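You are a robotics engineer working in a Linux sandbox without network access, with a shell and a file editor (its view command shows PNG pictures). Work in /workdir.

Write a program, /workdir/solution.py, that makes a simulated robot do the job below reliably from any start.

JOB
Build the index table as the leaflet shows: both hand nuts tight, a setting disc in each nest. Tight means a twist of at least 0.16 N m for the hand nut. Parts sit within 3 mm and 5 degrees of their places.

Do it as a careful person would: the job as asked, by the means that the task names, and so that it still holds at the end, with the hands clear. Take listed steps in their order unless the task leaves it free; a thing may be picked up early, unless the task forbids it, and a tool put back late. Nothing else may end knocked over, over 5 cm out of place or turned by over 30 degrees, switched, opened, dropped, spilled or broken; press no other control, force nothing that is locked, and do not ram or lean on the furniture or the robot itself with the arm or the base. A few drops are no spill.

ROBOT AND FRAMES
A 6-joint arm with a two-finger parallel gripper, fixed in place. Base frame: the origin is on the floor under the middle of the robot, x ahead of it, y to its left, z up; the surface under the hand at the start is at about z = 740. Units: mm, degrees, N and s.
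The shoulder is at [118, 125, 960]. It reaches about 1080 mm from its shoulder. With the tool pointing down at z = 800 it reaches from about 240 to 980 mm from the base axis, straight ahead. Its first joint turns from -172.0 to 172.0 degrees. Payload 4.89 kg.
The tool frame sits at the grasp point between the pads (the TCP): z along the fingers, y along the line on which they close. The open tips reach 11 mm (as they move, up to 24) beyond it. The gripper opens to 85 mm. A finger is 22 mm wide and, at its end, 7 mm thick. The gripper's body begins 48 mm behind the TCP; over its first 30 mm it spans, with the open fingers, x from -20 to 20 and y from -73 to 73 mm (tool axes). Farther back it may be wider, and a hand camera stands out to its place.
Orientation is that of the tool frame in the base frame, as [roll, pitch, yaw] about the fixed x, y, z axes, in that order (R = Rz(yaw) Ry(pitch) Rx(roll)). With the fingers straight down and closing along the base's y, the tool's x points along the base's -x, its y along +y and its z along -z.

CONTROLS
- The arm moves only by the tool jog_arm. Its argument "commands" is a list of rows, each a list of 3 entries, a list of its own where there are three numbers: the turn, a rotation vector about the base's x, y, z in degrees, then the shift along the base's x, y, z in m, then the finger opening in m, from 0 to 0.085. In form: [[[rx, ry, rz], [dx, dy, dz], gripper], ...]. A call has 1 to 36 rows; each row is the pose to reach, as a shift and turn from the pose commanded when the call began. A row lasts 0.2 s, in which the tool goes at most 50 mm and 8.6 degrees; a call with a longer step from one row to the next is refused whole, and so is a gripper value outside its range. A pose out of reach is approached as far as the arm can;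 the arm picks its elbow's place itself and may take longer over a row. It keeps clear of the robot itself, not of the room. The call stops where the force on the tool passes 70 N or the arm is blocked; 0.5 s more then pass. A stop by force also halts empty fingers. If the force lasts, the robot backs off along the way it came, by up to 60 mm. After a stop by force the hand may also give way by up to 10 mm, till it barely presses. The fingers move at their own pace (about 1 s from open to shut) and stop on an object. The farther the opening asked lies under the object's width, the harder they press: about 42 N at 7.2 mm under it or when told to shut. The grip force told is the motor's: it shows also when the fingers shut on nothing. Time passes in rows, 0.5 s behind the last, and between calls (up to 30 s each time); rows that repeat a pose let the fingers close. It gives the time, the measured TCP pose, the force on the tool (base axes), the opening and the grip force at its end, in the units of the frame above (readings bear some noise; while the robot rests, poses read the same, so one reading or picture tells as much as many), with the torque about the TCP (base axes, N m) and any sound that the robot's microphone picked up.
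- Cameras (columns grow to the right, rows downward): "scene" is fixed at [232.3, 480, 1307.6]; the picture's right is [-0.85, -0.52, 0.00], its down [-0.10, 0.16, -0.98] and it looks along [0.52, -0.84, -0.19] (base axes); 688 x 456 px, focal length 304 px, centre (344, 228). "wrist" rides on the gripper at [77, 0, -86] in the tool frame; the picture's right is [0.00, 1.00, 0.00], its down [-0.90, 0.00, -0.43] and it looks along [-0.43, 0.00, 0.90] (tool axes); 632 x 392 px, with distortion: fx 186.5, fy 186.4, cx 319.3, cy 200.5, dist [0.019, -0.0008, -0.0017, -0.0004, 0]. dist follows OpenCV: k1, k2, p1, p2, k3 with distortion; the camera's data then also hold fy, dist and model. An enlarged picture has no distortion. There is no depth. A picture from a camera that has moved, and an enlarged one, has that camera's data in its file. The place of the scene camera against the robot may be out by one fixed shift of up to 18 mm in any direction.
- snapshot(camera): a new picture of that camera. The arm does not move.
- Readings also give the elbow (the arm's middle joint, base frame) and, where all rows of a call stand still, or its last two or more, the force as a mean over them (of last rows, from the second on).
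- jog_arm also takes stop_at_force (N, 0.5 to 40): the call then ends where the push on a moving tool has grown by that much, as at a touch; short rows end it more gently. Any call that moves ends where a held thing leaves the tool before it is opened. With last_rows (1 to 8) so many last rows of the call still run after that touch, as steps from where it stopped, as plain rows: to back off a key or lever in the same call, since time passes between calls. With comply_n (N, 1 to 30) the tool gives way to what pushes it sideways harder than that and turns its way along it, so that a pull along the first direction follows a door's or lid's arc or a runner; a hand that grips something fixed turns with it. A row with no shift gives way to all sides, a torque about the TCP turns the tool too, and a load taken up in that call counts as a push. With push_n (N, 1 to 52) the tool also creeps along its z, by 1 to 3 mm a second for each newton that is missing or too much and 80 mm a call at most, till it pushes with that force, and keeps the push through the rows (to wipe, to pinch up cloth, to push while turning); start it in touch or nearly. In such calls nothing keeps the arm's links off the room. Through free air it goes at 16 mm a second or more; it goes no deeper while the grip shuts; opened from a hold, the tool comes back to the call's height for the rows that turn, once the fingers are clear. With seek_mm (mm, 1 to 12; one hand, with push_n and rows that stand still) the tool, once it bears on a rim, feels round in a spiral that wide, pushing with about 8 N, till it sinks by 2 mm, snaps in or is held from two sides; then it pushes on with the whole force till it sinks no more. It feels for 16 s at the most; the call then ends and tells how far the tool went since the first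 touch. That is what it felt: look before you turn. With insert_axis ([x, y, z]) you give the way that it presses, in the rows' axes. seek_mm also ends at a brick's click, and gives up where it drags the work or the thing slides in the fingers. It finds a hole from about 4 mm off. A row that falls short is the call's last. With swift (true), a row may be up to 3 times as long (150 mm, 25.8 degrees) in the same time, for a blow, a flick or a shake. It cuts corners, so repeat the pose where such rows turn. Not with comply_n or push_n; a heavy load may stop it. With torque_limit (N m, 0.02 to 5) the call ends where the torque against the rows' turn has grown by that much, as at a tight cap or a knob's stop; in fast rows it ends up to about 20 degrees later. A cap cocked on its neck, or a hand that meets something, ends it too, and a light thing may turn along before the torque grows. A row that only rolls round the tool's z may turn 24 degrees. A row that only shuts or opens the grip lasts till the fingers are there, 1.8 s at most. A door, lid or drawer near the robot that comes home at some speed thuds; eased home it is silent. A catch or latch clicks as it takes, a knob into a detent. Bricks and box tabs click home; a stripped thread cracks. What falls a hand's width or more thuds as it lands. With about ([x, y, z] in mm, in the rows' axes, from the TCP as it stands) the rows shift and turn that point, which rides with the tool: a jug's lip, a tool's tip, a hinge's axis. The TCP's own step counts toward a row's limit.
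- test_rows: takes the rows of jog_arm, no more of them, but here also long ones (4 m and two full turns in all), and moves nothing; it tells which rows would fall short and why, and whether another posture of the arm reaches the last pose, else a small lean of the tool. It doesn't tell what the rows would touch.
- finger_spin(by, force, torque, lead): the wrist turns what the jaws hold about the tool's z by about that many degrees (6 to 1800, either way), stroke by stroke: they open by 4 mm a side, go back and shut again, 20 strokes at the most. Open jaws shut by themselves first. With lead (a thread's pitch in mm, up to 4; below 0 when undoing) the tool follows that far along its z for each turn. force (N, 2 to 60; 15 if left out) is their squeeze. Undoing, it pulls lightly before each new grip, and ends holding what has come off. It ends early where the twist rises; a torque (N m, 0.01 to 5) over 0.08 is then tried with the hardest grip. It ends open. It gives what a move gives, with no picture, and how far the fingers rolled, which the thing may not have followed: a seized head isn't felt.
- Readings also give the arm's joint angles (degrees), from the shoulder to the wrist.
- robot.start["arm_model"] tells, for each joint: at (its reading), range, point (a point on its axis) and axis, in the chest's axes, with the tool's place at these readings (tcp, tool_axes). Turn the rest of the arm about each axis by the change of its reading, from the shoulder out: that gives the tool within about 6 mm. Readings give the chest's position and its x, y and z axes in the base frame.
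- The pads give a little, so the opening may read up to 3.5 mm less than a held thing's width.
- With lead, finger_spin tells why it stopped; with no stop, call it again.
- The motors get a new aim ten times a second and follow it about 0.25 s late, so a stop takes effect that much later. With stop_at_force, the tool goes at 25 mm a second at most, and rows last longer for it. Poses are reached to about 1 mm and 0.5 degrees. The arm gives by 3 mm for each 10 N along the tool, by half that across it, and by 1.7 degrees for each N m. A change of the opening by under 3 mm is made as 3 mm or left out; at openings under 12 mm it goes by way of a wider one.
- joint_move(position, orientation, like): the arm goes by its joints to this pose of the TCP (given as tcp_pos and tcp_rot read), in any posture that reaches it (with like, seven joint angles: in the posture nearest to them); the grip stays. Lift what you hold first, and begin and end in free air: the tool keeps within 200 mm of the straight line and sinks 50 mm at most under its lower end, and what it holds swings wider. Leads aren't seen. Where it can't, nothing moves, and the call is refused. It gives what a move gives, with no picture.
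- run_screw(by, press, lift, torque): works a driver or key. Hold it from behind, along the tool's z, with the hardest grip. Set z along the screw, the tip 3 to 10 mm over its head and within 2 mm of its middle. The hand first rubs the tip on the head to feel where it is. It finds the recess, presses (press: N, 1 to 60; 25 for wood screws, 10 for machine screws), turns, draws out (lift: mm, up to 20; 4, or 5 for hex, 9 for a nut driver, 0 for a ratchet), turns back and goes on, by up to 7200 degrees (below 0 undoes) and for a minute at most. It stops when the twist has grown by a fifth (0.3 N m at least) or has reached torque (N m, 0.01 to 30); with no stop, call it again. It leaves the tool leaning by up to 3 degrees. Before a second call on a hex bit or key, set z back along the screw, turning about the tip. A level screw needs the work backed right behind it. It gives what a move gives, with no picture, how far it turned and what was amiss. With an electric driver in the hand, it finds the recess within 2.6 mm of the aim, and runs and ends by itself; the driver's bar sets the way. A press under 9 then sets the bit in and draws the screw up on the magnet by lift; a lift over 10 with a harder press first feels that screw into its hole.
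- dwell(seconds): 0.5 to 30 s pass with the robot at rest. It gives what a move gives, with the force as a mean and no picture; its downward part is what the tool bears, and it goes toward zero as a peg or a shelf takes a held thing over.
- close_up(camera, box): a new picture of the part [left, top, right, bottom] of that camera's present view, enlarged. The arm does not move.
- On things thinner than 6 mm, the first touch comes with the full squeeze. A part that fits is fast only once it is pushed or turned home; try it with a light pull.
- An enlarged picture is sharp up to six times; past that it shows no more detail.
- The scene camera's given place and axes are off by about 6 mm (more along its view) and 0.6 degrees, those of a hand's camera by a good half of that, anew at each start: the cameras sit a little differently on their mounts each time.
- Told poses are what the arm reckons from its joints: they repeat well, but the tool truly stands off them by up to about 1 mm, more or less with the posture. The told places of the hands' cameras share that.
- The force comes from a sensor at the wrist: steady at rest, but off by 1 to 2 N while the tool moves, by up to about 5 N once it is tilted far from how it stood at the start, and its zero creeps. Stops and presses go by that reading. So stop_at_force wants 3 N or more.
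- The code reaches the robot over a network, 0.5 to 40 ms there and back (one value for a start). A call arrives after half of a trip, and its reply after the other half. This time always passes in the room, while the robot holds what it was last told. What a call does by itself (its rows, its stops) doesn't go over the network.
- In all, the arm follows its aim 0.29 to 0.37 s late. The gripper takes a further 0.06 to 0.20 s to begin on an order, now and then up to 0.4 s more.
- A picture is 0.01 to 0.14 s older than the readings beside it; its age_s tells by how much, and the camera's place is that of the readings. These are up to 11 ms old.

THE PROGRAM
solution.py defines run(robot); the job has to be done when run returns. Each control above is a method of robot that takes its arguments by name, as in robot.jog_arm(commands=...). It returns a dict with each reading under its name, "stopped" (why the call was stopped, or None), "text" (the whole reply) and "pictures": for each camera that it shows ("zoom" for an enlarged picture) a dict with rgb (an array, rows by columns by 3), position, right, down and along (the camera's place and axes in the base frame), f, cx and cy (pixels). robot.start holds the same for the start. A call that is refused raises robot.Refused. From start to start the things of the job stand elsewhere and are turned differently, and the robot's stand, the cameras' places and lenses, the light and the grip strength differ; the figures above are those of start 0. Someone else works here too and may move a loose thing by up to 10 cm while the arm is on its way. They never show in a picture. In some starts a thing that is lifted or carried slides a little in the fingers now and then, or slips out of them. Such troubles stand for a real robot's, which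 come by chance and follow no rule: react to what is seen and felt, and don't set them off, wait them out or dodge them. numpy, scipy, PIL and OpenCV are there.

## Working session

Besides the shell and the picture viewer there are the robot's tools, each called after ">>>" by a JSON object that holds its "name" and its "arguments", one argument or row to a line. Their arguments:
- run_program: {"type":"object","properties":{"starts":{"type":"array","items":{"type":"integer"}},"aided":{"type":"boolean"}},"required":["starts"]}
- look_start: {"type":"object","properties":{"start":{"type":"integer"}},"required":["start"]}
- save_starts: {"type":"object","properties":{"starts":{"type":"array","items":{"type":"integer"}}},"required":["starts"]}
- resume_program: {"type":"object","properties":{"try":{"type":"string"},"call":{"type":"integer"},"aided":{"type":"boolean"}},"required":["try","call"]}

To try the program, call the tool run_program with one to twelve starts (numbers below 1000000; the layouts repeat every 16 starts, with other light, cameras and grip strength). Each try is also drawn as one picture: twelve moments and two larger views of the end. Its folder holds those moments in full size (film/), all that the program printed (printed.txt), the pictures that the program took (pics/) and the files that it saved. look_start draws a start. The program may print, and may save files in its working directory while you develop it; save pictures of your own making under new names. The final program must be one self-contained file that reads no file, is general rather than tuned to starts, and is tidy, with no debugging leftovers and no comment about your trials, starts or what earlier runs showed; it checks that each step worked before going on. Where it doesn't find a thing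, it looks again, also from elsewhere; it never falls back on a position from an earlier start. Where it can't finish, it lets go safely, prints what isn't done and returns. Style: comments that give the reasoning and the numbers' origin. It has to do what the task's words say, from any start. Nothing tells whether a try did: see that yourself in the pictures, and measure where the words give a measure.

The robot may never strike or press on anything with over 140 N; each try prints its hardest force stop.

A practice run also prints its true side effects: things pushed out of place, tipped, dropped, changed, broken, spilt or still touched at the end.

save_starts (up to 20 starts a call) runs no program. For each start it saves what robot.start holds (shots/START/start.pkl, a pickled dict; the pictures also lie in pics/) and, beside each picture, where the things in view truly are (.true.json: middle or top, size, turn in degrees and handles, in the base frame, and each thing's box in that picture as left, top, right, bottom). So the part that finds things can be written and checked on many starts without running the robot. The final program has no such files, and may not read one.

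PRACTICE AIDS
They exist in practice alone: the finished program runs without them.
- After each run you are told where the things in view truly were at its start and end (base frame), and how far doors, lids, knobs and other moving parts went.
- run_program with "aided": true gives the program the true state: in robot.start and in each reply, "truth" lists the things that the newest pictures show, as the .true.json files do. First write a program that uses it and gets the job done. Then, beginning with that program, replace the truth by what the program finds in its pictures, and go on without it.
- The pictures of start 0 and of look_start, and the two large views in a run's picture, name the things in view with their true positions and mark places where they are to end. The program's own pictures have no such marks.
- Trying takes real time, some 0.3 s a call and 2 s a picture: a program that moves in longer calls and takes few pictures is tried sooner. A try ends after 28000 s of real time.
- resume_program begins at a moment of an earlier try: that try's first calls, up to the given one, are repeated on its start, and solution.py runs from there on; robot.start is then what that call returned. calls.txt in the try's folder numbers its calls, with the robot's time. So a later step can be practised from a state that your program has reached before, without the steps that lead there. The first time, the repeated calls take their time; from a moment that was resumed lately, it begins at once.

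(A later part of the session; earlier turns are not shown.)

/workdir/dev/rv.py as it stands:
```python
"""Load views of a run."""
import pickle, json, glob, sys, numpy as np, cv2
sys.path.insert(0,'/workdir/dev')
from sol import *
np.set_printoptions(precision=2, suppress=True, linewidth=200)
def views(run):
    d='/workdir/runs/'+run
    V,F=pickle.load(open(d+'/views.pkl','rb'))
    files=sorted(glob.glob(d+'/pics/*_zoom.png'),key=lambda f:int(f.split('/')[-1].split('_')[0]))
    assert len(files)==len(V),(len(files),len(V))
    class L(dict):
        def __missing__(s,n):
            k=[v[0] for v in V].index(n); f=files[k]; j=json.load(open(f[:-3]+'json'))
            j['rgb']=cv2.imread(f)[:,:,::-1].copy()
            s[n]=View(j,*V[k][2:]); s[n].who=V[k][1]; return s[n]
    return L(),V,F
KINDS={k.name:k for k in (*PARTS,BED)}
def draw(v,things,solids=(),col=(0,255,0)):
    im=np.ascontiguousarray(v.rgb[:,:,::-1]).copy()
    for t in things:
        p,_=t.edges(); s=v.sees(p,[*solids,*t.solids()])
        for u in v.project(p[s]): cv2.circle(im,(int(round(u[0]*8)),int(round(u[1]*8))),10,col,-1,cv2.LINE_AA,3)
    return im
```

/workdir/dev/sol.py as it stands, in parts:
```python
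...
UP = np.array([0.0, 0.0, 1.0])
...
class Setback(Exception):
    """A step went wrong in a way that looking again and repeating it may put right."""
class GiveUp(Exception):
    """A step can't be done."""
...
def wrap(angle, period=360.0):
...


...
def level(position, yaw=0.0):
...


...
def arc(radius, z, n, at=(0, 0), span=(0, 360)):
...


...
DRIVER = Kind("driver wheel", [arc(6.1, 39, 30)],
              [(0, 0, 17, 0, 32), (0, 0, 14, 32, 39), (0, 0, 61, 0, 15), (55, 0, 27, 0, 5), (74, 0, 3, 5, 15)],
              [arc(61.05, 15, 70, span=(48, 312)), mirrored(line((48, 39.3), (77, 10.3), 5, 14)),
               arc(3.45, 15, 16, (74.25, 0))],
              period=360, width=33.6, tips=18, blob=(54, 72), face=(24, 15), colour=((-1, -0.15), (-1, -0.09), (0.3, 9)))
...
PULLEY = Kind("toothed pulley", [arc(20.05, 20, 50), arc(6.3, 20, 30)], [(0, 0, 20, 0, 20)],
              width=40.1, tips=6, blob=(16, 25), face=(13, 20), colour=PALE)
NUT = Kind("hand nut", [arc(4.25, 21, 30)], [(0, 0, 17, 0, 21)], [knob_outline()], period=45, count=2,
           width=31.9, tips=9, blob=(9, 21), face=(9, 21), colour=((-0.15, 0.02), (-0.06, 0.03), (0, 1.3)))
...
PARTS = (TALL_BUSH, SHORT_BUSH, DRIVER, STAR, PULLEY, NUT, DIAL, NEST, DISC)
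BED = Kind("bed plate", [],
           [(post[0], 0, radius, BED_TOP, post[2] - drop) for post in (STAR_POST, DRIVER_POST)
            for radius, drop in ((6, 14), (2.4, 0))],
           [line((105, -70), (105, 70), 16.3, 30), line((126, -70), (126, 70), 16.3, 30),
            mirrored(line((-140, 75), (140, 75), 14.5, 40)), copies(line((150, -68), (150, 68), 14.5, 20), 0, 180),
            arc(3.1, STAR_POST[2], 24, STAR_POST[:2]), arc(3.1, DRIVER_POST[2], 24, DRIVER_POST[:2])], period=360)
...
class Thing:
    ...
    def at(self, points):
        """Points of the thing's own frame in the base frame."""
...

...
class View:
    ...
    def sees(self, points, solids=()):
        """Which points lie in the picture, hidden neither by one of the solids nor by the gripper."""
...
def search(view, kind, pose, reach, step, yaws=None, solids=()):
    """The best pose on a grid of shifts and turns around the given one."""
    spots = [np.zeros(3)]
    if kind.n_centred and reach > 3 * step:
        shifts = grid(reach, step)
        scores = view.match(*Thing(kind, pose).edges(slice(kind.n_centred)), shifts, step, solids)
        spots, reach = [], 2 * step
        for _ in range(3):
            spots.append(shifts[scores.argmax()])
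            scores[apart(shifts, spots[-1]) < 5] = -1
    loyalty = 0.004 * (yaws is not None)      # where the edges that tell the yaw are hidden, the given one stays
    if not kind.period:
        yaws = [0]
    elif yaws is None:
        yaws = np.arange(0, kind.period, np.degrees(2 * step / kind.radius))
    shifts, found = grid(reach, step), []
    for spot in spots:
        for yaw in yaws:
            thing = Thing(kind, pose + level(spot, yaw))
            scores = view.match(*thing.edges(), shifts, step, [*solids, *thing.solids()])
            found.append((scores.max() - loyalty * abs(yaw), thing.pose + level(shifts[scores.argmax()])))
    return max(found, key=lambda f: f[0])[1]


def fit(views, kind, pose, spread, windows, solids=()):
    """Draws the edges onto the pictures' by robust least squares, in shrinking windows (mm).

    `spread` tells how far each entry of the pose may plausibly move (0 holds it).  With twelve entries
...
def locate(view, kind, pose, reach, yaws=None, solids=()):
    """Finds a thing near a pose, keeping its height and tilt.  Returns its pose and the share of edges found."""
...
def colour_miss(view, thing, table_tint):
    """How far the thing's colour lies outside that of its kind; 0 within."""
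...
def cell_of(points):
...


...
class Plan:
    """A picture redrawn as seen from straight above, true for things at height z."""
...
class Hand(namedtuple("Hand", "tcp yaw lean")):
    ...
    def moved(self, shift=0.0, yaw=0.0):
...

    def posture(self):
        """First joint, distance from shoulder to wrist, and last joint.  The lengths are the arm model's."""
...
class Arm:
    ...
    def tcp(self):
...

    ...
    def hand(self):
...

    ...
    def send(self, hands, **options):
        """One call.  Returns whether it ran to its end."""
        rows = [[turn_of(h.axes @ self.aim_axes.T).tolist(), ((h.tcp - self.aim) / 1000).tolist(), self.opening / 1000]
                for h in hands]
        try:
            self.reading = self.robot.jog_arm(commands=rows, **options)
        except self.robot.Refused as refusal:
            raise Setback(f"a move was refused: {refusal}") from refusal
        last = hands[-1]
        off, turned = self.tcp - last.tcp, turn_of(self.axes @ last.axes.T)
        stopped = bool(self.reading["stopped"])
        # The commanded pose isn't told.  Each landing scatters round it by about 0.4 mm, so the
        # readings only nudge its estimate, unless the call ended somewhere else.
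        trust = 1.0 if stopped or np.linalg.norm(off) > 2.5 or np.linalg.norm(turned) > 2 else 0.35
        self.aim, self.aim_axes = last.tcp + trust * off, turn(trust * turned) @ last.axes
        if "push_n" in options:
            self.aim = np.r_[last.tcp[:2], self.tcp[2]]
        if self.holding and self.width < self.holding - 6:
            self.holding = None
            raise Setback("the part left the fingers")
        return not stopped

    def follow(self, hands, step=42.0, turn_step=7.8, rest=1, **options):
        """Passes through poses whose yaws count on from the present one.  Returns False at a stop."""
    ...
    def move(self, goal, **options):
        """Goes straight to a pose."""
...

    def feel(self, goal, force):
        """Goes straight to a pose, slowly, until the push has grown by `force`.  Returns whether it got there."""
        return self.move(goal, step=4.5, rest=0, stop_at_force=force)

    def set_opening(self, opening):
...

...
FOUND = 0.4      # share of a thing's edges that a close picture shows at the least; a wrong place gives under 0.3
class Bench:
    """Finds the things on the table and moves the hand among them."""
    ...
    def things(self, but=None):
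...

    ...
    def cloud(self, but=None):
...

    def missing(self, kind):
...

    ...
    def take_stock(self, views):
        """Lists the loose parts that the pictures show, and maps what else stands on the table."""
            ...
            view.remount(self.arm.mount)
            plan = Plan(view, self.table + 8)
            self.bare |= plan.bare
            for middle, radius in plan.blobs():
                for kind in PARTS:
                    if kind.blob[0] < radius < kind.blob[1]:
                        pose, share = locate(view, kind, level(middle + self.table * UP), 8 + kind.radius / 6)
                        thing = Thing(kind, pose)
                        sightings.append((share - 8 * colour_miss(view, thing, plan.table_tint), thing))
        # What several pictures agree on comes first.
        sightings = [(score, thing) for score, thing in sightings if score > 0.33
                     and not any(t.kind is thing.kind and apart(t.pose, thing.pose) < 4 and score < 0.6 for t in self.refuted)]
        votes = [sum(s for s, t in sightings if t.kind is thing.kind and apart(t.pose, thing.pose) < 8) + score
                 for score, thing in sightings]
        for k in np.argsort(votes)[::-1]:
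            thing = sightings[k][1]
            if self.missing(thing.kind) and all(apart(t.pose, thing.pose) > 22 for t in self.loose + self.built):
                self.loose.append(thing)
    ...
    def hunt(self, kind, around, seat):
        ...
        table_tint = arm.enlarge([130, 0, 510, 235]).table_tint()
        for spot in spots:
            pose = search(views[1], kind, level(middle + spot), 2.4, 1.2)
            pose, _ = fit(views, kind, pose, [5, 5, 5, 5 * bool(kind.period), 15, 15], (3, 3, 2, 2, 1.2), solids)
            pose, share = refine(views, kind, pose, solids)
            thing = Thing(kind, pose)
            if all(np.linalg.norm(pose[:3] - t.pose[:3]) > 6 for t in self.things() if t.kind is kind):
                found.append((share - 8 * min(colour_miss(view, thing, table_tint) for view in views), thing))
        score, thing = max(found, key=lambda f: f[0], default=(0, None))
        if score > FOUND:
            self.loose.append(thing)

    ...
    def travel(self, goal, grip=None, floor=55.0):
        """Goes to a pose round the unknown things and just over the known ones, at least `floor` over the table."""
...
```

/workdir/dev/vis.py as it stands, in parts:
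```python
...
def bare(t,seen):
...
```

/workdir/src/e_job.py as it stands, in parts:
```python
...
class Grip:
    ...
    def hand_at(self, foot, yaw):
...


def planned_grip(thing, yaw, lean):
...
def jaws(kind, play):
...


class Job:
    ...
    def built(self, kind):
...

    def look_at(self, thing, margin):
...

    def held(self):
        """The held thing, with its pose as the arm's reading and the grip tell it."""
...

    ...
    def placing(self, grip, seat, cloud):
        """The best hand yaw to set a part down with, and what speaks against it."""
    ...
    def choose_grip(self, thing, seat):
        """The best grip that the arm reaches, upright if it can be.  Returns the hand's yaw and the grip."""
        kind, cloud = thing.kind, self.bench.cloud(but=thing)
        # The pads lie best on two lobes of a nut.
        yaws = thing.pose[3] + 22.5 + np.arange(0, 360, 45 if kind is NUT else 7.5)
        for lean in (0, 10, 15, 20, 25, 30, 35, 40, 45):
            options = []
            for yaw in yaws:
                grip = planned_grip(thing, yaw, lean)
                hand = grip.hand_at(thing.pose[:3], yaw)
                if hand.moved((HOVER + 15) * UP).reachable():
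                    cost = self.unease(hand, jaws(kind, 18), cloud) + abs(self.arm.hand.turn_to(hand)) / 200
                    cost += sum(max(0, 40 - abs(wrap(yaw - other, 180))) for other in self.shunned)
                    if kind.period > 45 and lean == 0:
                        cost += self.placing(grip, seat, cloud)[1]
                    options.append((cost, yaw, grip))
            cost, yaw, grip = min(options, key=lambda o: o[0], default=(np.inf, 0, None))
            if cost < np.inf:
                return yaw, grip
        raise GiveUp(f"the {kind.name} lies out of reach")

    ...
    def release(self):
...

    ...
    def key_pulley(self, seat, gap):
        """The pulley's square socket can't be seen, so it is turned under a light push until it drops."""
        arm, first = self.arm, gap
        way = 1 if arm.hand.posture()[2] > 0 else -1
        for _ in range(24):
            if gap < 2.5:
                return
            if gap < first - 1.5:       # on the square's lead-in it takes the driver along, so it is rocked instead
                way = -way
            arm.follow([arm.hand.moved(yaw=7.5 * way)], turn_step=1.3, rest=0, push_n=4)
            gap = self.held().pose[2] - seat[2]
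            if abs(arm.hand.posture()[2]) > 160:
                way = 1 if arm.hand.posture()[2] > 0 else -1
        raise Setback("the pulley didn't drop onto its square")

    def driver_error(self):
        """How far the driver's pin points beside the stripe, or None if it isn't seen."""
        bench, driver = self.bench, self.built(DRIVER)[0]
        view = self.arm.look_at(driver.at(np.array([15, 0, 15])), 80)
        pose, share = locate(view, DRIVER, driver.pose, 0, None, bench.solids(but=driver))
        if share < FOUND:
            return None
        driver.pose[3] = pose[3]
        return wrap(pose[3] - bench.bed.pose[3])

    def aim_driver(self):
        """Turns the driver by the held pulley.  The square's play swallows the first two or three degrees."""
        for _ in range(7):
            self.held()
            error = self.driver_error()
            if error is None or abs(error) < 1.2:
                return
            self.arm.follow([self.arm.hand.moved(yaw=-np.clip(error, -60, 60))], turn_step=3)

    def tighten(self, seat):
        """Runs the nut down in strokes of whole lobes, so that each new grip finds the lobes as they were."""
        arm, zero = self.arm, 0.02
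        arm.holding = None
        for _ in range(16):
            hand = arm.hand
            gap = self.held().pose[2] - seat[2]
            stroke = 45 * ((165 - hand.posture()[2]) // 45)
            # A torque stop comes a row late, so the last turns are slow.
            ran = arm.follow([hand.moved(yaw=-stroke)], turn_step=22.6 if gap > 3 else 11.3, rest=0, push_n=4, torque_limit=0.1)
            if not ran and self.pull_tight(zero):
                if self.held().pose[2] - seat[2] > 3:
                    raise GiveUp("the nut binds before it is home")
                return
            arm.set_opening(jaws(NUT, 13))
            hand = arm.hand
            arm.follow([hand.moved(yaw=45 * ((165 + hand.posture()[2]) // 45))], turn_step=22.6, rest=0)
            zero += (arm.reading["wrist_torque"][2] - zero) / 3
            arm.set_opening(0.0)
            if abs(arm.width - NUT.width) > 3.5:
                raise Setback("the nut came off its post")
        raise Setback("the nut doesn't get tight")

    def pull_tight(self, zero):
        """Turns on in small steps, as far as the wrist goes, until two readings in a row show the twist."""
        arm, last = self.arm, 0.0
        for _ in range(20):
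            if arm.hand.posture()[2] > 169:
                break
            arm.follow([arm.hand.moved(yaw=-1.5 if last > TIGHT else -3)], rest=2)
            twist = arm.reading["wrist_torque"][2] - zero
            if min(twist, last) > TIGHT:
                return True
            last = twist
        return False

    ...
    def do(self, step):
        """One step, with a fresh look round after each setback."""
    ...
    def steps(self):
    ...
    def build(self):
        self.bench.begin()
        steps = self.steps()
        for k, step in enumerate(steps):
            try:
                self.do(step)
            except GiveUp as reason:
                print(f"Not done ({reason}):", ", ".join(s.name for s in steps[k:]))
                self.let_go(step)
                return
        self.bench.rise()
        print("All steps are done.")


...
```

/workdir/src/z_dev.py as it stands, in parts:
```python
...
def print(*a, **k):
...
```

```bash
cd /workdir; python3 - <<'E'
def sub(p,old,new):
    s=open(p).read(); assert s.count(old)==1,(p,old,s.count(old)); open(p,'w').write(s.replace(old,new))
def block(p,a,b,new):
    s=open(p).read(); i=s.index(a); j=s.index(b,i); open(p,'w').write(s[:i]+new+s[j:])
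A='src/c_arm.py'; D='src/d_bench.py'; J='src/e_job.py'; V='src/b_vision.py'
sub(A,'''        if "push_n" in options:
            self.aim = np.r_[last.tcp[:2], self.tcp[2]]
''','''        if "push_n" in options:       # the arm gives by 0.3 mm for each newton
            self.aim = np.r_[last.tcp[:2], self.tcp[2] - 0.3 * self.reading["contact_force"][2]]
''')
sub(A,'''    def feel(self, goal, force):''','''    def roll(self, angle, step, **options):
        """Turns on the spot, for which a row may be up to 24 degrees.  Returns False at a stop."""
        calls = int(abs(angle) // 140) + 1
        return all(self.follow([self.hand.moved(yaw=angle / calls)], turn_step=step, rest=0, **options) for _ in range(calls))

    def feel(self, goal, force):''')
block(J,"    def tighten(self, seat):","    def pull_tight",'''    def tighten(self, seat):
        """Runs the nut down in strokes of whole lobes, so that each new grip finds the lobes as they were."""
        arm, zero, axis = self.arm, 0.02, self.arm.hand.tcp[:2]
        arm.holding = None
        for _ in range(16):
            # A torque stop comes a row late, so the last turns are slow.
            speed = 23 if self.held().pose[2] - seat[2] > 3 else 11.5
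            ran = arm.roll(-45 * ((165 - arm.hand.posture()[2]) // 45), speed, push_n=4, torque_limit=0.1)
            if not ran and self.pull_tight(zero):
                if self.held().pose[2] - seat[2] > 4:
                    raise GiveUp("the nut binds before it is home")
                return
            height = max(arm.tcp[2], seat[2] + self.grip.offset[2])
            arm.set_opening(jaws(NUT, 13))
            arm.roll(45 * ((165 + arm.hand.posture()[2]) // 45), 23)
            arm.move(arm.hand._replace(tcp=np.r_[axis, height]), rest=0)
            zero += (arm.reading["wrist_torque"][2] - zero) / 3
            arm.set_opening(0.0)
            if abs(arm.width - NUT.width) > 3.5:
                raise Setback("the nut came off its post")
        raise Setback("the nut doesn't get tight")

''')
sub(J,'''            arm.follow([arm.hand.moved(yaw=7.5 * way)], turn_step=1.3, rest=0, push_n=4)''','''            arm.roll(7.5 * way, 1.3, push_n=4)''')
block(J,"    def driver_error(self):","    def tighten",'''    def driver_error(self):
        """How far the driver's pin points beside the stripe, or None if it isn't seen."""
        bench, driver = self.bench, self.built(DRIVER)[0]
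        view, solids = self.arm.look_at(driver.at(np.array([15, 0, 15])), 80), bench.solids(but=driver)
        pose, _ = locate(view, DRIVER, driver.pose, 0, None, solids)
        pose, share = fit([view], DRIVER, pose, [1, 1, 2, 3, 1, 1], (1.5, 1, 0.6, 0.6), solids)
        if share < FOUND:
            return None
        driver.pose[3] = pose[3]
        return wrap(pose[3] - bench.bed.pose[3])

    def aim_driver(self):
        """Turns the driver by the held pulley.  The square's play swallows the first two or three degrees."""
        for _ in range(7):
            self.held()
            error = self.driver_error()
            if error is None or abs(error) < 1.2:
                return
            self.arm.follow([self.arm.hand.moved(yaw=-np.clip(error, -60, 60))], turn_step=3)

    def true_driver(self):
        """The driver turns freely on its post, so a nut or a finger may have dragged it off the stripe."""
        arm, bench, pulley = self.arm, self.bench, self.built(PULLEY)[0]
        foot = pulley.pose[:3].copy()
        grip = planned_grip(pulley, pulley.pose[3], 0)
        yaw, _ = self.placing(grip, level(foot, bench.bed.pose[3]), bench.cloud(but=pulley))
        for attempt in range(5):
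            arm.opening = jaws(PULLEY, 16)
            bench.travel(grip.hand_at(foot + (60 + 10 * attempt) * UP, yaw))
            error = self.driver_error()
            if error is not None and abs(error) < 2.2:
                return
            if error is not None and arm.feel(grip.hand_at(foot, yaw), 7):
                arm.set_opening(0.0)
                self.grip = grip
                self.aim_driver()
                self.release().pose = level(foot)
        print("The driver's pin wasn't seen to point to the stripe.")

''')
sub(J,'''        for lean in (0, 10, 15, 20, 25, 30, 35, 40, 45):''','''        for lean in (0, *range(10, 51, 5)):''')
sub(J,'''        raise GiveUp(f"the {kind.name} lies out of reach")''','''        self.bench.refuted.append(thing)
        raise Setback(f"the {kind.name} lies out of reach")''')
sub(J,'''                self.do(step)
            except GiveUp as reason:''','''                self.do(step)
                if step.kind is NUT or step is steps[-1]:
                    self.true_driver()
            except GiveUp as reason:''')
sub(D,'''                        sightings.append((share - 8 * colour_miss(view, thing, plan.table_tint), thing))
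''','''                        # Print on the leaflet or on a carton has no bare table round it.
                        around = plan.bare[cell_of(thing.at(arc(kind.radius + 20, 0, 36)[:, :3]))].mean()
                        sightings.append((share - 8 * colour_miss(view, thing, plan.table_tint) - max(0, 0.35 - around), thing))
''')
block(D,"        for spot in spots:\n            pose = search(views[1]","        score, thing = max(found",'''        for spot in spots:
            start = search(views[1], kind, level(middle + spot), 2.4, 1.2)
            for slant in (0, 15):
                spread = [5, 5, 5, 5 * bool(kind.period), slant, slant]
                pose, share = fit(views, kind, start, spread, (3, 3, 2, 2, 1.2, 0.8, 0.5, 0.35, 0.35), solids)
                thing = Thing(kind, pose)
                # A slant lets the edges settle on the wrong chamfers, so it has to fit clearly better.
                score = share - 0.12 * bool(slant) - 8 * min(colour_miss(view, thing, table_tint) for view in views)
                if all(np.linalg.norm(pose[:3] - t.pose[:3]) > 6 for t in self.things() if t.kind is kind):
                    found.append((score, thing))
''')
E
./mk.sh; cat > dev/t3.py <<'E'
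# survey completeness offline on the starts' overview pictures
from rv import *
import sol,sys
class FA: pass
for run in sys.argv[1:]:
    L,V,F=views(run)
    cal=[f for f in F if f[1]=='bed plate'][0][3]
    ns=[v[0] for v in V if v[1]=='overview<begin']
    arm=FA(); arm.mount=cal[6:]
    b=Bench(arm); b.bed=Thing(BED,cal[:6]); b.table=cal[2]
    vs=[L[n] for n in ns]
    b.take_stock(vs)
    out=[]
    for t in b.loose:
        sc=[]
        for v in vs:
            if v.sees(t.pose[None,:3]+[0,0,t.kind.height])[0]:
                pl=v.__dict__.setdefault('pl',None) or Plan(v,b.table+8); v.pl=pl
                sc.append((locate(v,t.kind,t.pose,3)[1],pl.bare[cell_of(t.at(arc(t.kind.radius+20,0,36)[:,:3]))].mean()))
        out.append((t.kind.name,*max(sc)))
    print(run,len(ns),'missing',[k.name for k in PARTS if b.missing(k)],'minq',min(out,key=lambda o:o[1]),'minaround',min(out,key=lambda o:o[2]))
E
cd dev; time python3 t3.py 017_start{0,1,4,7,8,9,10,11,12,13,14,15} | sed 's/np.float..//g' | cut -c1-200
```

```text
1349 dev/sol.py
017_start0 5 missing [] minq ('setting disc', (0.4644001), (1.0)) minaround ('disc nest', (0.6608538), (0.5))
017_start1 7 missing [] minq ('disc nest', (0.5525213), (1.0)) minaround ('tall bush', (0.8564467), (0.6666666666666666))
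017_start4 5 missing [] minq ('setting disc', (0.54404086), (1.0)) minaround ('star wheel', (0.97579515), (0.75))
017_start7 6 missing [] minq ('setting disc', (0.53014547), (1.0)) minaround ('hand nut', (0.86045), (0.5277777777777778))
017_start8 4 missing [] minq ('disc nest', (0.40353608), (1.0)) minaround ('driver wheel', (0.8660051), (0.4166666666666667))
017_start9 6 missing [] minq ('disc nest', (0.47798058), (0.8611111111111112)) minaround ('driver wheel', (0.9046173), (0.5555555555555556))
017_start10 5 missing [] minq ('disc nest', (0.4265126), (1.0)) minaround ('tall bush', (0.73272914), (0.6944444444444444))
017_start11 5 missing [] minq ('disc nest', (0.5168712), (1.0)) minaround ('disc nest', (0.57185566), (0.7777777777777778))
017_start12 4 missing [] minq ('disc nest', (0.43691826), (1.0)) minaround ('toothed pulley', (0.94844455), (1.0))
017_start13 8 missing [] minq ('setting disc', (0.51370054), (1.0)) minaround ('star wheel', (0.943793), (0.6111111111111112))
017_start14 8 missing [] minq ('disc nest', (0.27353644), (1.0)) minaround ('dial plate', (0.5327108), (0.5833333333333334))
017_start15 6 missing [] minq ('setting disc', (0.459589), (1.0)) minaround ('short bush', (0.92094105), (0.5555555555555556))
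real	0m53.214s
user	1m6.392s
sys	0m0.252s
```

>>> {"name": "run_program", "arguments": {
  "starts": [17,23,24,25,26,27,28,29,30,31]
}}

```text
start 17: the program ran to its end; ended at 724 s after 441 calls; force stops 0; side effects: none; picture: runs/019_start17/film.png
truly, at the start (base frame, mm): bed plate middle [548.0, -517.0, 788.0], turned 137.0 degrees; short bush middle [381.0, -389.0, 745.0], turned 41.0 degrees; tall bush middle [577.0, -238.0, 748.0], turned 68.0 degrees; driver wheel middle [228.0, -665.0, 759.0], turned -139.0 degrees; star wheel middle [436.0, -712.0, 755.0], turned -131.0 degrees; toothed pulley middle [316.0, -586.0, 750.0], turned -61.0 degrees; dial plate middle [985.0, -344.0, 753.0], turned 104.0 degrees; disc nest middle [706.0, -348.0, 748.0], turned -127.0 degrees; setting disc middle [294.0, -790.0, 746.0], turned -77.0 degrees; disc nest middle [688.0, -236.0, 748.0], turned -114.0 degrees; setting disc middle [154.0, -787.0, 746.0], turned -139.0 degrees; disc nest middle [851.0, -461.0, 748.0], turned -121.0 degrees; setting disc middle [226.0, -983.0, 746.0], turned -84.0 degrees; disc nest middle [805.0, -125.0, 748.0], turned 45.0 degrees; setting disc middle [175.0, -886.0, 746.0], turned 119.0 degrees; hand nut middle [77.0, -756.0, 750.0], turned 23.0 degrees
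truly, at the end (base frame, mm): bed plate middle [548.0, -517.0, 788.0], turned 137.0 degrees; driver wheel middle [503.0, -475.0, 786.0], turned 137.0 degrees; star wheel middle [588.0, -555.0, 788.0], turned -133.0 degrees; toothed pulley middle [512.0, -483.0, 808.0], turned -45.0 degrees; dial plate middle [588.0, -555.0, 810.0], turned 47.0 degrees; disc nest middle [536.0, -557.0, 813.0], turned -120.0 degrees; setting disc middle [536.0, -556.0, 823.0], turned -32.0 degrees; disc nest middle [640.0, -553.0, 813.0], turned -84.0 degrees; setting disc middle [591.0, -607.0, 823.0], turned -108.0 degrees; disc nest middle [590.0, -607.0, 813.0], turned -135.0 degrees; setting disc middle [586.0, -502.0, 823.0], turned -68.0 degrees; disc nest middle [586.0, -502.0, 813.0], turned -14.0 degrees; setting disc middle [640.0, -553.0, 823.0], turned -95.0 degrees; hand nut middle [588.0, -554.0, 834.0], turned 73.0 degrees; hand nut middle [511.0, -483.0, 829.0], turned -123.0 degrees; leaflet middle [736.0, -722.0, 873.0], turned -137.0 degrees
setting disc 3: the part left the fingers
All steps are done.

start 23: the program ran to its end; ended at 590 s after 413 calls; force stops 0; side effects: none; picture: runs/019_start23/film.png
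truly, at the start (base frame, mm): bed plate middle [437.0, -552.0, 788.0], turned -159.0 degrees; short bush middle [322.0, -400.0, 745.0], turned 156.0 degrees; tall bush middle [408.0, -353.0, 748.0], turned 51.0 degrees; driver wheel middle [140.0, -650.0, 759.0], turned -128.0 degrees; star wheel middle [249.0, -766.0, 755.0], turned -43.0 degrees; toothed pulley middle [291.0, -451.0, 750.0], turned -124.0 degrees; dial plate middle [557.0, -243.0, 753.0], turned 48.0 degrees; disc nest middle [861.0, -410.0, 748.0], turned 98.0 degrees; setting disc middle [106.0, -870.0, 746.0], turned 40.0 degrees; disc nest middle [637.0, -426.0, 748.0], turned -115.0 degrees; setting disc middle [-8.0, -773.0, 746.0], turned 26.0 degrees; disc nest middle [756.0, -345.0, 748.0], turned -28.0 degrees; setting disc middle [435.0, -917.0, 746.0], turned 149.0 degrees; disc nest middle [862.0, -248.0, 748.0], turned -79.0 degrees; setting disc middle [172.0, -913.0, 746.0], turned -66.0 degrees; hand nut middle [179.0, -518.0, 750.0], turned 89.0 degrees
truly, at the end (base frame, mm): bed plate middle [435.0, -553.0, 788.0], turned -160.0 degrees; short bush middle [322.0, -400.0, 745.0], turned 156.0 degrees; tall bush middle [444.0, -413.0, 748.0], turned 38.0 degrees; driver wheel middle [140.0, -650.0, 759.0], turned -128.0 degrees; star wheel middle [249.0, -766.0, 755.0], turned -43.0 degrees; toothed pulley middle [291.0, -451.0, 750.0], turned -124.0 degrees; dial plate middle [557.0, -243.0, 753.0], turned 48.0 degrees; disc nest middle [861.0, -410.0, 748.0], turned 98.0 degrees; setting disc middle [106.0, -870.0, 746.0], turned 40.0 degrees; disc nest middle [637.0, -426.0, 748.0], turned -115.0 degrees; setting disc middle [-8.0, -773.0, 746.0], turned 26.0 degrees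; disc nest middle [756.0, -345.0, 748.0], turned -28.0 degrees; disc nest middle [862.0, -248.0, 748.0], turned -79.0 degrees; setting disc middle [172.0, -913.0, 746.0], turned -66.0 degrees; hand nut middle [179.0, -518.0, 750.0], turned 89.0 degrees; hand nut middle [247.0, -494.0, 750.0], turned 130.0 degrees
tall bush: the tall bush didn't go on
tall bush: the tall bush didn't go on
tall bush: the tall bush isn't where it was
tall bush: the tall bush didn't go on
tall bush: the tall bush didn't go on
tall bush: the tall bush didn't go on
tall bush: the tall bush didn't go on
tall bush: the tall bush didn't go on
Not done (the tall bush didn't go on): tall bush, short bush, driver wheel, star wheel, toothed pulley, hand nut on the driver post, dial plate, hand nut on the star post, disc nest 1, disc nest 2, disc nest 3, disc nest 4, setting disc 1, setting disc 2, setting disc 3, setting disc 4

start 24: the program ran to its end; ended at 704 s after 437 calls; force stops 0; side effects: none; picture: runs/019_start24/film.png
truly, at the start (base frame, mm): bed plate middle [508.0, -503.0, 788.0], turned -127.0 degrees; short bush middle [396.0, -347.0, 745.0], turned -156.0 degrees; tall bush middle [625.0, -576.0, 748.0], turned -5.0 degrees; driver wheel middle [174.0, -552.0, 759.0], turned 62.0 degrees; star wheel middle [334.0, -761.0, 755.0], turned 34.0 degrees; toothed pulley middle [441.0, -298.0, 750.0], turned 63.0 degrees; dial plate middle [650.0, -201.0, 753.0], turned -40.0 degrees; disc nest middle [719.0, -357.0, 748.0], turned 103.0 degrees; setting disc middle [73.0, -640.0, 746.0], turned -55.0 degrees; disc nest middle [816.0, -269.0, 748.0], turned -35.0 degrees; setting disc middle [145.0, -802.0, 746.0], turned -136.0 degrees; disc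 nest middle [873.0, -165.0, 748.0], turned 47.0 degrees; setting disc middle [224.0, -844.0, 746.0], turned -105.0 degrees; disc nest middle [913.0, -319.0, 748.0], turned 12.0 degrees; setting disc middle [106.0, -726.0, 746.0], turned 60.0 degrees; hand nut middle [531.0, -774.0, 750.0], turned 3.0 degrees
truly, at the end (base frame, mm): bed plate middle [508.0, -504.0, 788.0], turned -127.0 degrees; driver wheel middle [471.0, -552.0, 786.0], turned -127.0 degrees; star wheel middle [541.0, -460.0, 788.0], turned 53.0 degrees; toothed pulley middle [478.0, -544.0, 808.0], turned 142.0 degrees; dial plate middle [541.0, -460.0, 810.0], turned -37.0 degrees; disc nest middle [548.0, -511.0, 813.0], turned 88.0 degrees; setting disc middle [592.0, -453.0, 823.0], turned 35.0 degrees; disc nest middle [592.0, -453.0, 813.0], turned -4.0 degrees; setting disc middle [490.0, -468.0, 823.0], turned -61.0 degrees; disc nest middle [490.0, -467.0, 813.0], turned 77.0 degrees; setting disc middle [547.0, -511.0, 823.0], turned -90.0 degrees; disc nest middle [534.0, -408.0, 813.0], turned -18.0 degrees; setting disc middle [534.0, -408.0, 823.0], turned 106.0 degrees; hand nut middle [541.0, -460.0, 834.0], turned -30.0 degrees; hand nut middle [478.0, -543.0, 829.0], turned -33.0 degrees; leaflet middle [778.0, -641.0, 873.0], turned -138.0 degrees
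hand nut on the star post: the part left the fingers
All steps are done.

start 25: the program ran to its end; ended at 827 s after 533 calls; force stops 0; side effects: none; picture: runs/019_start25/film.png
truly, at the start (base frame, mm): bed plate middle [486.0, -453.0, 788.0], turned -127.0 degrees; short bush middle [574.0, -597.0, 745.0], turned -158.0 degrees; tall bush middle [485.0, -267.0, 748.0], turned 37.0 degrees; driver wheel middle [229.0, -598.0, 759.0], turned -135.0 degrees; star wheel middle [347.0, -677.0, 755.0], turned 42.0 degrees; toothed pulley middle [141.0, -541.0, 750.0], turned 24.0 degrees; dial plate middle [666.0, -232.0, 753.0], turned 136.0 degrees; disc nest middle [928.0, -237.0, 748.0], turned 59.0 degrees; setting disc middle [93.0, -758.0, 746.0], turned 132.0 degrees; disc nest middle [757.0, -318.0, 748.0], turned -135.0 degrees; setting disc middle [96.0, -642.0, 746.0], turned 91.0 degrees; disc nest middle [843.0, -459.0, 748.0], turned 16.0 degrees; setting disc middle [384.0, -790.0, 746.0], turned 141.0 degrees; disc nest middle [809.0, -94.0, 748.0], turned -143.0 degrees; setting disc middle [259.0, -776.0, 746.0], turned -178.0 degrees; hand nut middle [350.0, -344.0, 750.0], turned 148.0 degrees
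truly, at the end (base frame, mm): bed plate middle [486.0, -453.0, 788.0], turned -127.0 degrees; driver wheel middle [449.0, -502.0, 786.0], turned -127.0 degrees; star wheel middle [519.0, -409.0, 788.0], turned 53.0 degrees; toothed pulley middle [456.0, -493.0, 808.0], turned 143.0 degrees; dial plate middle [519.0, -409.0, 810.0], turned 143.0 degrees; disc nest middle [468.0, -417.0, 813.0], turned 89.0 degrees; setting disc middle [467.0, -416.0, 823.0], turned -138.0 degrees; disc nest middle [526.0, -461.0, 813.0], turned -150.0 degrees; setting disc middle [512.0, -358.0, 823.0], turned 136.0 degrees; disc nest middle [570.0, -402.0, 813.0], turned 61.0 degrees; setting disc middle [525.0, -461.0, 823.0], turned 156.0 degrees; disc nest middle [512.0, -358.0, 813.0], turned 173.0 degrees; setting disc middle [570.0, -402.0, 823.0], turned -103.0 degrees; hand nut middle [456.0, -493.0, 829.0], turned 152.0 degrees; hand nut middle [519.0, -409.0, 834.0], turned 153.0 degrees; leaflet middle [669.0, -729.0, 873.0], turned -131.0 degrees
tall bush: the tall bush isn't between the fingers
tall bush: the tall bush didn't go on
dial plate: the dial plate didn't go on
All steps are done.

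start 26: the program ran to its end; ended at 751 s after 453 calls; force stops 0; side effects: none; picture: runs/019_start26/film.png
truly, at the start (base frame, mm): bed plate middle [607.0, -487.0, 788.0], turned 37.0 degrees; short bush middle [636.0, -251.0, 745.0], turned 23.0 degrees; tall bush middle [443.0, -409.0, 748.0], turned -48.0 degrees; driver wheel middle [303.0, -540.0, 759.0], turned -141.0 degrees; star wheel middle [415.0, -663.0, 755.0], turned -127.0 degrees; toothed pulley middle [579.0, -293.0, 750.0], turned 10.0 degrees; dial plate middle [716.0, -152.0, 753.0], turned -49.0 degrees; disc nest middle [814.0, -385.0, 748.0], turned 163.0 degrees; setting disc middle [183.0, -620.0, 746.0], turned -164.0 degrees; disc nest middle [822.0, -267.0, 748.0], turned -145.0 degrees; setting disc middle [278.0, -700.0, 746.0], turned 92.0 degrees; disc nest middle [913.0, -160.0, 748.0], turned 22.0 degrees; setting disc middle [296.0, -796.0, 746.0], turned -151.0 degrees; disc nest middle [890.0, -5.0, 748.0], turned 45.0 degrees; setting disc middle [470.0, -783.0, 746.0], turned -115.0 degrees; hand nut middle [388.0, -446.0, 750.0], turned -14.0 degrees
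truly, at the end (base frame, mm): bed plate middle [608.0, -487.0, 788.0], turned 37.0 degrees; driver wheel middle [657.0, -451.0, 786.0], turned 37.0 degrees; star wheel middle [564.0, -521.0, 788.0], turned -143.0 degrees; toothed pulley middle [648.0, -458.0, 808.0], turned -141.0 degrees; dial plate middle [564.0, -520.0, 810.0], turned -53.0 degrees; disc nest middle [571.0, -469.0, 813.0], turned 148.0 degrees; setting disc middle [615.0, -528.0, 823.0], turned -104.0 degrees; disc nest middle [512.0, -514.0, 813.0], turned -130.0 degrees; setting disc middle [513.0, -514.0, 823.0], turned 152.0 degrees; disc nest middle [557.0, -572.0, 813.0], turned -8.0 degrees; setting disc middle [557.0, -571.0, 823.0], turned -136.0 degrees; disc nest middle [615.0, -527.0, 813.0], turned 30.0 degrees; setting disc middle [571.0, -469.0, 823.0], turned -146.0 degrees; hand nut middle [648.0, -457.0, 829.0], turned 29.0 degrees; hand nut middle [564.0, -521.0, 834.0], turned 58.0 degrees; leaflet middle [753.0, -674.0, 873.0], turned -135.0 degrees
toothed pulley: the pulley didn't drop onto its square
All steps are done.

start 27: the program ran to its end; ended at 698 s after 420 calls; force stops 0; side effects: none; picture: runs/019_start27/film.png
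truly, at the start (base frame, mm): bed plate middle [543.0, -378.0, 788.0], turned 45.0 degrees; short bush middle [550.0, -195.0, 745.0], turned 157.0 degrees; tall bush middle [707.0, -433.0, 748.0], turned -132.0 degrees; driver wheel middle [269.0, -495.0, 759.0], turned 134.0 degrees; star wheel middle [441.0, -620.0, 755.0], turned -119.0 degrees; toothed pulley middle [343.0, -358.0, 750.0], turned -37.0 degrees; dial plate middle [659.0, -102.0, 753.0], turned -136.0 degrees; disc nest middle [956.0, -284.0, 748.0], turned 55.0 degrees; setting disc middle [174.0, -613.0, 746.0], turned 132.0 degrees; disc nest middle [798.0, -281.0, 748.0], turned 34.0 degrees; setting disc middle [235.0, -834.0, 746.0], turned -152.0 degrees; disc nest middle [940.0, -115.0, 748.0], turned 7.0 degrees; setting disc middle [317.0, -696.0, 746.0], turned 0.0 degrees; disc nest middle [842.0, -154.0, 748.0], turned 98.0 degrees; setting disc middle [445.0, -832.0, 746.0], turned 37.0 degrees; hand nut middle [424.0, -288.0, 750.0], turned -119.0 degrees
truly, at the end (base frame, mm): bed plate middle [543.0, -377.0, 788.0], turned 45.0 degrees; driver wheel middle [586.0, -334.0, 786.0], turned 45.0 degrees; star wheel middle [504.0, -416.0, 788.0], turned -135.0 degrees; toothed pulley middle [579.0, -342.0, 808.0], turned -43.0 degrees; dial plate middle [504.0, -416.0, 810.0], turned -135.0 degrees; disc nest middle [505.0, -468.0, 813.0], turned 25.0 degrees; setting disc middle [453.0, -417.0, 823.0], turned -153.0 degrees; disc nest middle [504.0, -365.0, 813.0], turned 19.0 degrees; setting disc middle [556.0, -417.0, 823.0], turned -77.0 degrees; disc nest middle [556.0, -416.0, 813.0], turned 7.0 degrees; setting disc middle [504.0, -365.0, 823.0], turned 30.0 degrees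; disc nest middle [453.0, -417.0, 813.0], turned 113.0 degrees; setting disc middle [505.0, -468.0, 823.0], turned 52.0 degrees; hand nut middle [579.0, -342.0, 829.0], turned -111.0 degrees; hand nut middle [504.0, -416.0, 834.0], turned -66.0 degrees; leaflet middle [818.0, -532.0, 873.0], turned -141.0 degrees
All steps are done.

start 28: the program ran to its end; ended at 816 s after 490 calls; force stops 0; side effects: none; picture: runs/019_start28/film.png
truly, at the start (base frame, mm): bed plate middle [423.0, -514.0, 788.0], turned -138.0 degrees; short bush middle [517.0, -330.0, 745.0], turned -132.0 degrees; tall bush middle [369.0, -276.0, 748.0], turned 72.0 degrees; driver wheel middle [151.0, -613.0, 759.0], turned -135.0 degrees; star wheel middle [304.0, -923.0, 755.0], turned -53.0 degrees; toothed pulley middle [298.0, -401.0, 750.0], turned -153.0 degrees; dial plate middle [578.0, -219.0, 753.0], turned -130.0 degrees; disc nest middle [670.0, -387.0, 748.0], turned -145.0 degrees; setting disc middle [79.0, -766.0, 746.0], turned 102.0 degrees; disc nest middle [427.0, -322.0, 748.0], turned 43.0 degrees; setting disc middle [3.0, -825.0, 746.0], turned -94.0 degrees; disc nest middle [842.0, -371.0, 748.0], turned -19.0 degrees; setting disc middle [272.0, -737.0, 746.0], turned -119.0 degrees; disc nest middle [672.0, -82.0, 748.0], turned -58.0 degrees; setting disc middle [143.0, -944.0, 746.0], turned -22.0 degrees; hand nut middle [16.0, -657.0, 750.0], turned 72.0 degrees
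truly, at the end (base frame, mm): bed plate middle [423.0, -514.0, 788.0], turned -138.0 degrees; driver wheel middle [378.0, -556.0, 786.0], turned -138.0 degrees; star wheel middle [464.0, -478.0, 788.0], turned -47.0 degrees; toothed pulley middle [386.0, -548.0, 808.0], turned -47.0 degrees; dial plate middle [464.0, -477.0, 810.0], turned -137.0 degrees; disc nest middle [515.0, -479.0, 813.0], turned -115.0 degrees; setting disc middle [514.0, -479.0, 823.0], turned 177.0 degrees; disc nest middle [461.0, -529.0, 813.0], turned 43.0 degrees; setting disc middle [411.0, -475.0, 823.0], turned -4.0 degrees; disc nest middle [465.0, -426.0, 813.0], turned -49.0 degrees; setting disc middle [461.0, -529.0, 823.0], turned -103.0 degrees; disc nest middle [412.0, -475.0, 813.0], turned -43.0 degrees; setting disc middle [466.0, -425.0, 823.0], turned 9.0 degrees; hand nut middle [464.0, -477.0, 834.0], turned 113.0 degrees; hand nut middle [386.0, -548.0, 829.0], turned 140.0 degrees; leaflet middle [655.0, -680.0, 873.0], turned -139.0 degrees
tall bush: the tall bush didn't go on
All steps are done.

start 29: the program ran to its end; ended at 672 s after 401 calls; force stops 0; side effects: none; picture: runs/019_start29/film.png
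truly, at the start (base frame, mm): bed plate middle [519.0, -533.0, 788.0], turned -136.0 degrees; short bush middle [403.0, -456.0, 745.0], turned -115.0 degrees; tall bush middle [728.0, -458.0, 748.0], turned 3.0 degrees; driver wheel middle [222.0, -610.0, 759.0], turned 49.0 degrees; star wheel middle [379.0, -760.0, 755.0], turned -134.0 degrees; toothed pulley middle [114.0, -732.0, 750.0], turned -44.0 degrees; dial plate middle [618.0, -190.0, 753.0], turned 43.0 degrees; disc nest middle [685.0, -355.0, 748.0], turned -163.0 degrees; setting disc middle [92.0, -843.0, 746.0], turned -26.0 degrees; disc nest middle [838.0, -346.0, 748.0], turned -135.0 degrees; setting disc middle [231.0, -875.0, 746.0], turned -138.0 degrees; disc nest middle [861.0, -234.0, 748.0], turned -47.0 degrees; setting disc middle [224.0, -769.0, 746.0], turned 122.0 degrees; disc nest middle [788.0, -65.0, 748.0], turned -41.0 degrees; setting disc middle [32.0, -708.0, 746.0], turned 174.0 degrees; hand nut middle [346.0, -425.0, 750.0], turned -34.0 degrees
truly, at the end (base frame, mm): bed plate middle [519.0, -533.0, 788.0], turned -136.0 degrees; driver wheel middle [475.0, -576.0, 786.0], turned -136.0 degrees; star wheel middle [559.0, -495.0, 788.0], turned -136.0 degrees; toothed pulley middle [483.0, -568.0, 808.0], turned 42.0 degrees; dial plate middle [559.0, -495.0, 810.0], turned 44.0 degrees; disc nest middle [558.0, -547.0, 813.0], turned 167.0 degrees; setting disc middle [507.0, -494.0, 823.0], turned 49.0 degrees; disc nest middle [611.0, -496.0, 813.0], turned -105.0 degrees; setting disc middle [610.0, -496.0, 823.0], turned -64.0 degrees; disc nest middle [559.0, -443.0, 813.0], turned -78.0 degrees; setting disc middle [558.0, -547.0, 823.0], turned 152.0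 degrees; disc nest middle [506.0, -494.0, 813.0], turned -26.0 degrees; setting disc middle [559.0, -443.0, 823.0], turned -141.0 degrees; hand nut middle [483.0, -568.0, 829.0], turned -38.0 degrees; hand nut middle [559.0, -495.0, 834.0], turned 111.0 degrees; leaflet middle [660.0, -753.0, 873.0], turned -139.0 degrees
All steps are done.

start 30: the program ran to its end; ended at 1167 s after 702 calls; force stops 0; side effects: none; picture: runs/019_start30/film.png
truly, at the start (base frame, mm): bed plate middle [451.0, -437.0, 788.0], turned -133.0 degrees; short bush middle [386.0, -225.0, 745.0], turned 161.0 degrees; tall bush middle [693.0, -401.0, 748.0], turned -14.0 degrees; driver wheel middle [243.0, -679.0, 759.0], turned 144.0 degrees; star wheel middle [335.0, -903.0, 755.0], turned 143.0 degrees; toothed pulley middle [200.0, -450.0, 750.0], turned -62.0 degrees; dial plate middle [600.0, -220.0, 753.0], turned -136.0 degrees; disc nest middle [884.0, -161.0, 748.0], turned 132.0 degrees; setting disc middle [143.0, -837.0, 746.0], turned -133.0 degrees; disc nest middle [749.0, -331.0, 748.0], turned -136.0 degrees; setting disc middle [72.0, -747.0, 746.0], turned 166.0 degrees; disc nest middle [824.0, -235.0, 748.0], turned -135.0 degrees; setting disc middle [455.0, -642.0, 746.0], turned 37.0 degrees; disc nest middle [705.0, -86.0, 748.0], turned -56.0 degrees; setting disc middle [464.0, -833.0, 746.0], turned -13.0 degrees; hand nut middle [241.0, -392.0, 750.0], turned 19.0 degrees
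truly, at the end (base frame, mm): bed plate middle [449.0, -435.0, 788.0], turned -132.0 degrees; driver wheel middle [408.0, -480.0, 786.0], turned -132.0 degrees; star wheel middle [486.0, -394.0, 788.0], turned 138.0 degrees; toothed pulley middle [416.0, -472.0, 808.0], turned 49.0 degrees; dial plate middle [485.0, -394.0, 810.0], turned -132.0 degrees; disc nest middle [433.0, -397.0, 813.0], turned 147.0 degrees; setting disc middle [433.0, -398.0, 823.0], turned -58.0 degrees; disc nest middle [488.0, -446.0, 813.0], turned -153.0 degrees; setting disc middle [482.0, -342.0, 823.0], turned -141.0 degrees; disc nest middle [537.0, -391.0, 813.0], turned -135.0 degrees; setting disc middle [488.0, -446.0, 823.0], turned 37.0 degrees; disc nest middle [482.0, -342.0, 813.0], turned -86.0 degrees; setting disc middle [536.0, -391.0, 823.0], turned 44.0 degrees; hand nut middle [486.0, -394.0, 834.0], turned 70.0 degrees; hand nut middle [415.0, -472.0, 829.0], turned -126.0 degrees; leaflet middle [726.0, -614.0, 873.0], turned -141.0 degrees
tall bush: the tall bush didn't go on
tall bush: the tall bush stuck on the way down
tall bush: the tall bush doesn't sit right
tall bush: the fingers met something beside the tall bush
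tall bush: the tall bush didn't go on
driver wheel: the part left the fingers
setting disc 3: the part left the fingers
All steps are done.

start 31: the program ran to its end; ended at 37 s after 22 calls; force stops 0; side effects: none; picture: runs/019_start31/film.png
truly, at the start (base frame, mm): bed plate middle [427.0, -520.0, 788.0], turned 44.0 degrees; short bush middle [409.0, -317.0, 745.0], turned -47.0 degrees; tall bush middle [436.0, -713.0, 748.0], turned -10.0 degrees; driver wheel middle [217.0, -676.0, 759.0], turned 134.0 degrees; star wheel middle [146.0, -864.0, 755.0], turned 72.0 degrees; toothed pulley middle [579.0, -583.0, 750.0], turned -150.0 degrees; dial plate middle [566.0, -299.0, 753.0], turned -48.0 degrees; disc nest middle [648.0, -442.0, 748.0], turned -117.0 degrees; setting disc middle [37.0, -676.0, 746.0], turned 169.0 degrees; disc nest middle [661.0, -158.0, 748.0], turned 159.0 degrees; setting disc middle [-49.0, -840.0, 746.0], turned -157.0 degrees; disc nest middle [751.0, -285.0, 748.0], turned 132.0 degrees; setting disc middle [323.0, -769.0, 746.0], turned 14.0 degrees; disc nest middle [810.0, -588.0, 748.0], turned 39.0 degrees; setting disc middle [400.0, -968.0, 746.0], turned -90.0 degrees; hand nut middle [266.0, -499.0, 750.0], turned 37.0 degrees
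truly, at the end (base frame, mm): bed plate middle [427.0, -520.0, 788.0], turned 44.0 degrees; short bush middle [409.0, -317.0, 745.0], turned -47.0 degrees; tall bush middle [436.0, -713.0, 748.0], turned -10.0 degrees; driver wheel middle [217.0, -676.0, 759.0], turned 134.0 degrees; star wheel middle [146.0, -864.0, 755.0], turned 72.0 degrees; toothed pulley middle [579.0, -583.0, 750.0], turned -150.0 degrees; dial plate middle [566.0, -299.0, 753.0], turned -48.0 degrees; disc nest middle [648.0, -442.0, 748.0], turned -117.0 degrees; setting disc middle [37.0, -676.0, 746.0], turned 169.0 degrees; disc nest middle [661.0, -158.0, 748.0], turned 159.0 degrees; setting disc middle [-49.0, -840.0, 746.0], turned -157.0 degrees; disc nest middle [751.0, -285.0, 748.0], turned 132.0 degrees; setting disc middle [323.0, -769.0, 746.0], turned 14.0 degrees; disc nest middle [810.0, -588.0, 748.0], turned 39.0 degrees; setting disc middle [400.0, -968.0, 746.0], turned -90.0 degrees; hand nut middle [266.0, -499.0, 750.0], turned 37.0 degrees
Not done: a move was refused: row 1 steps farther than a row can; nothing moved
```

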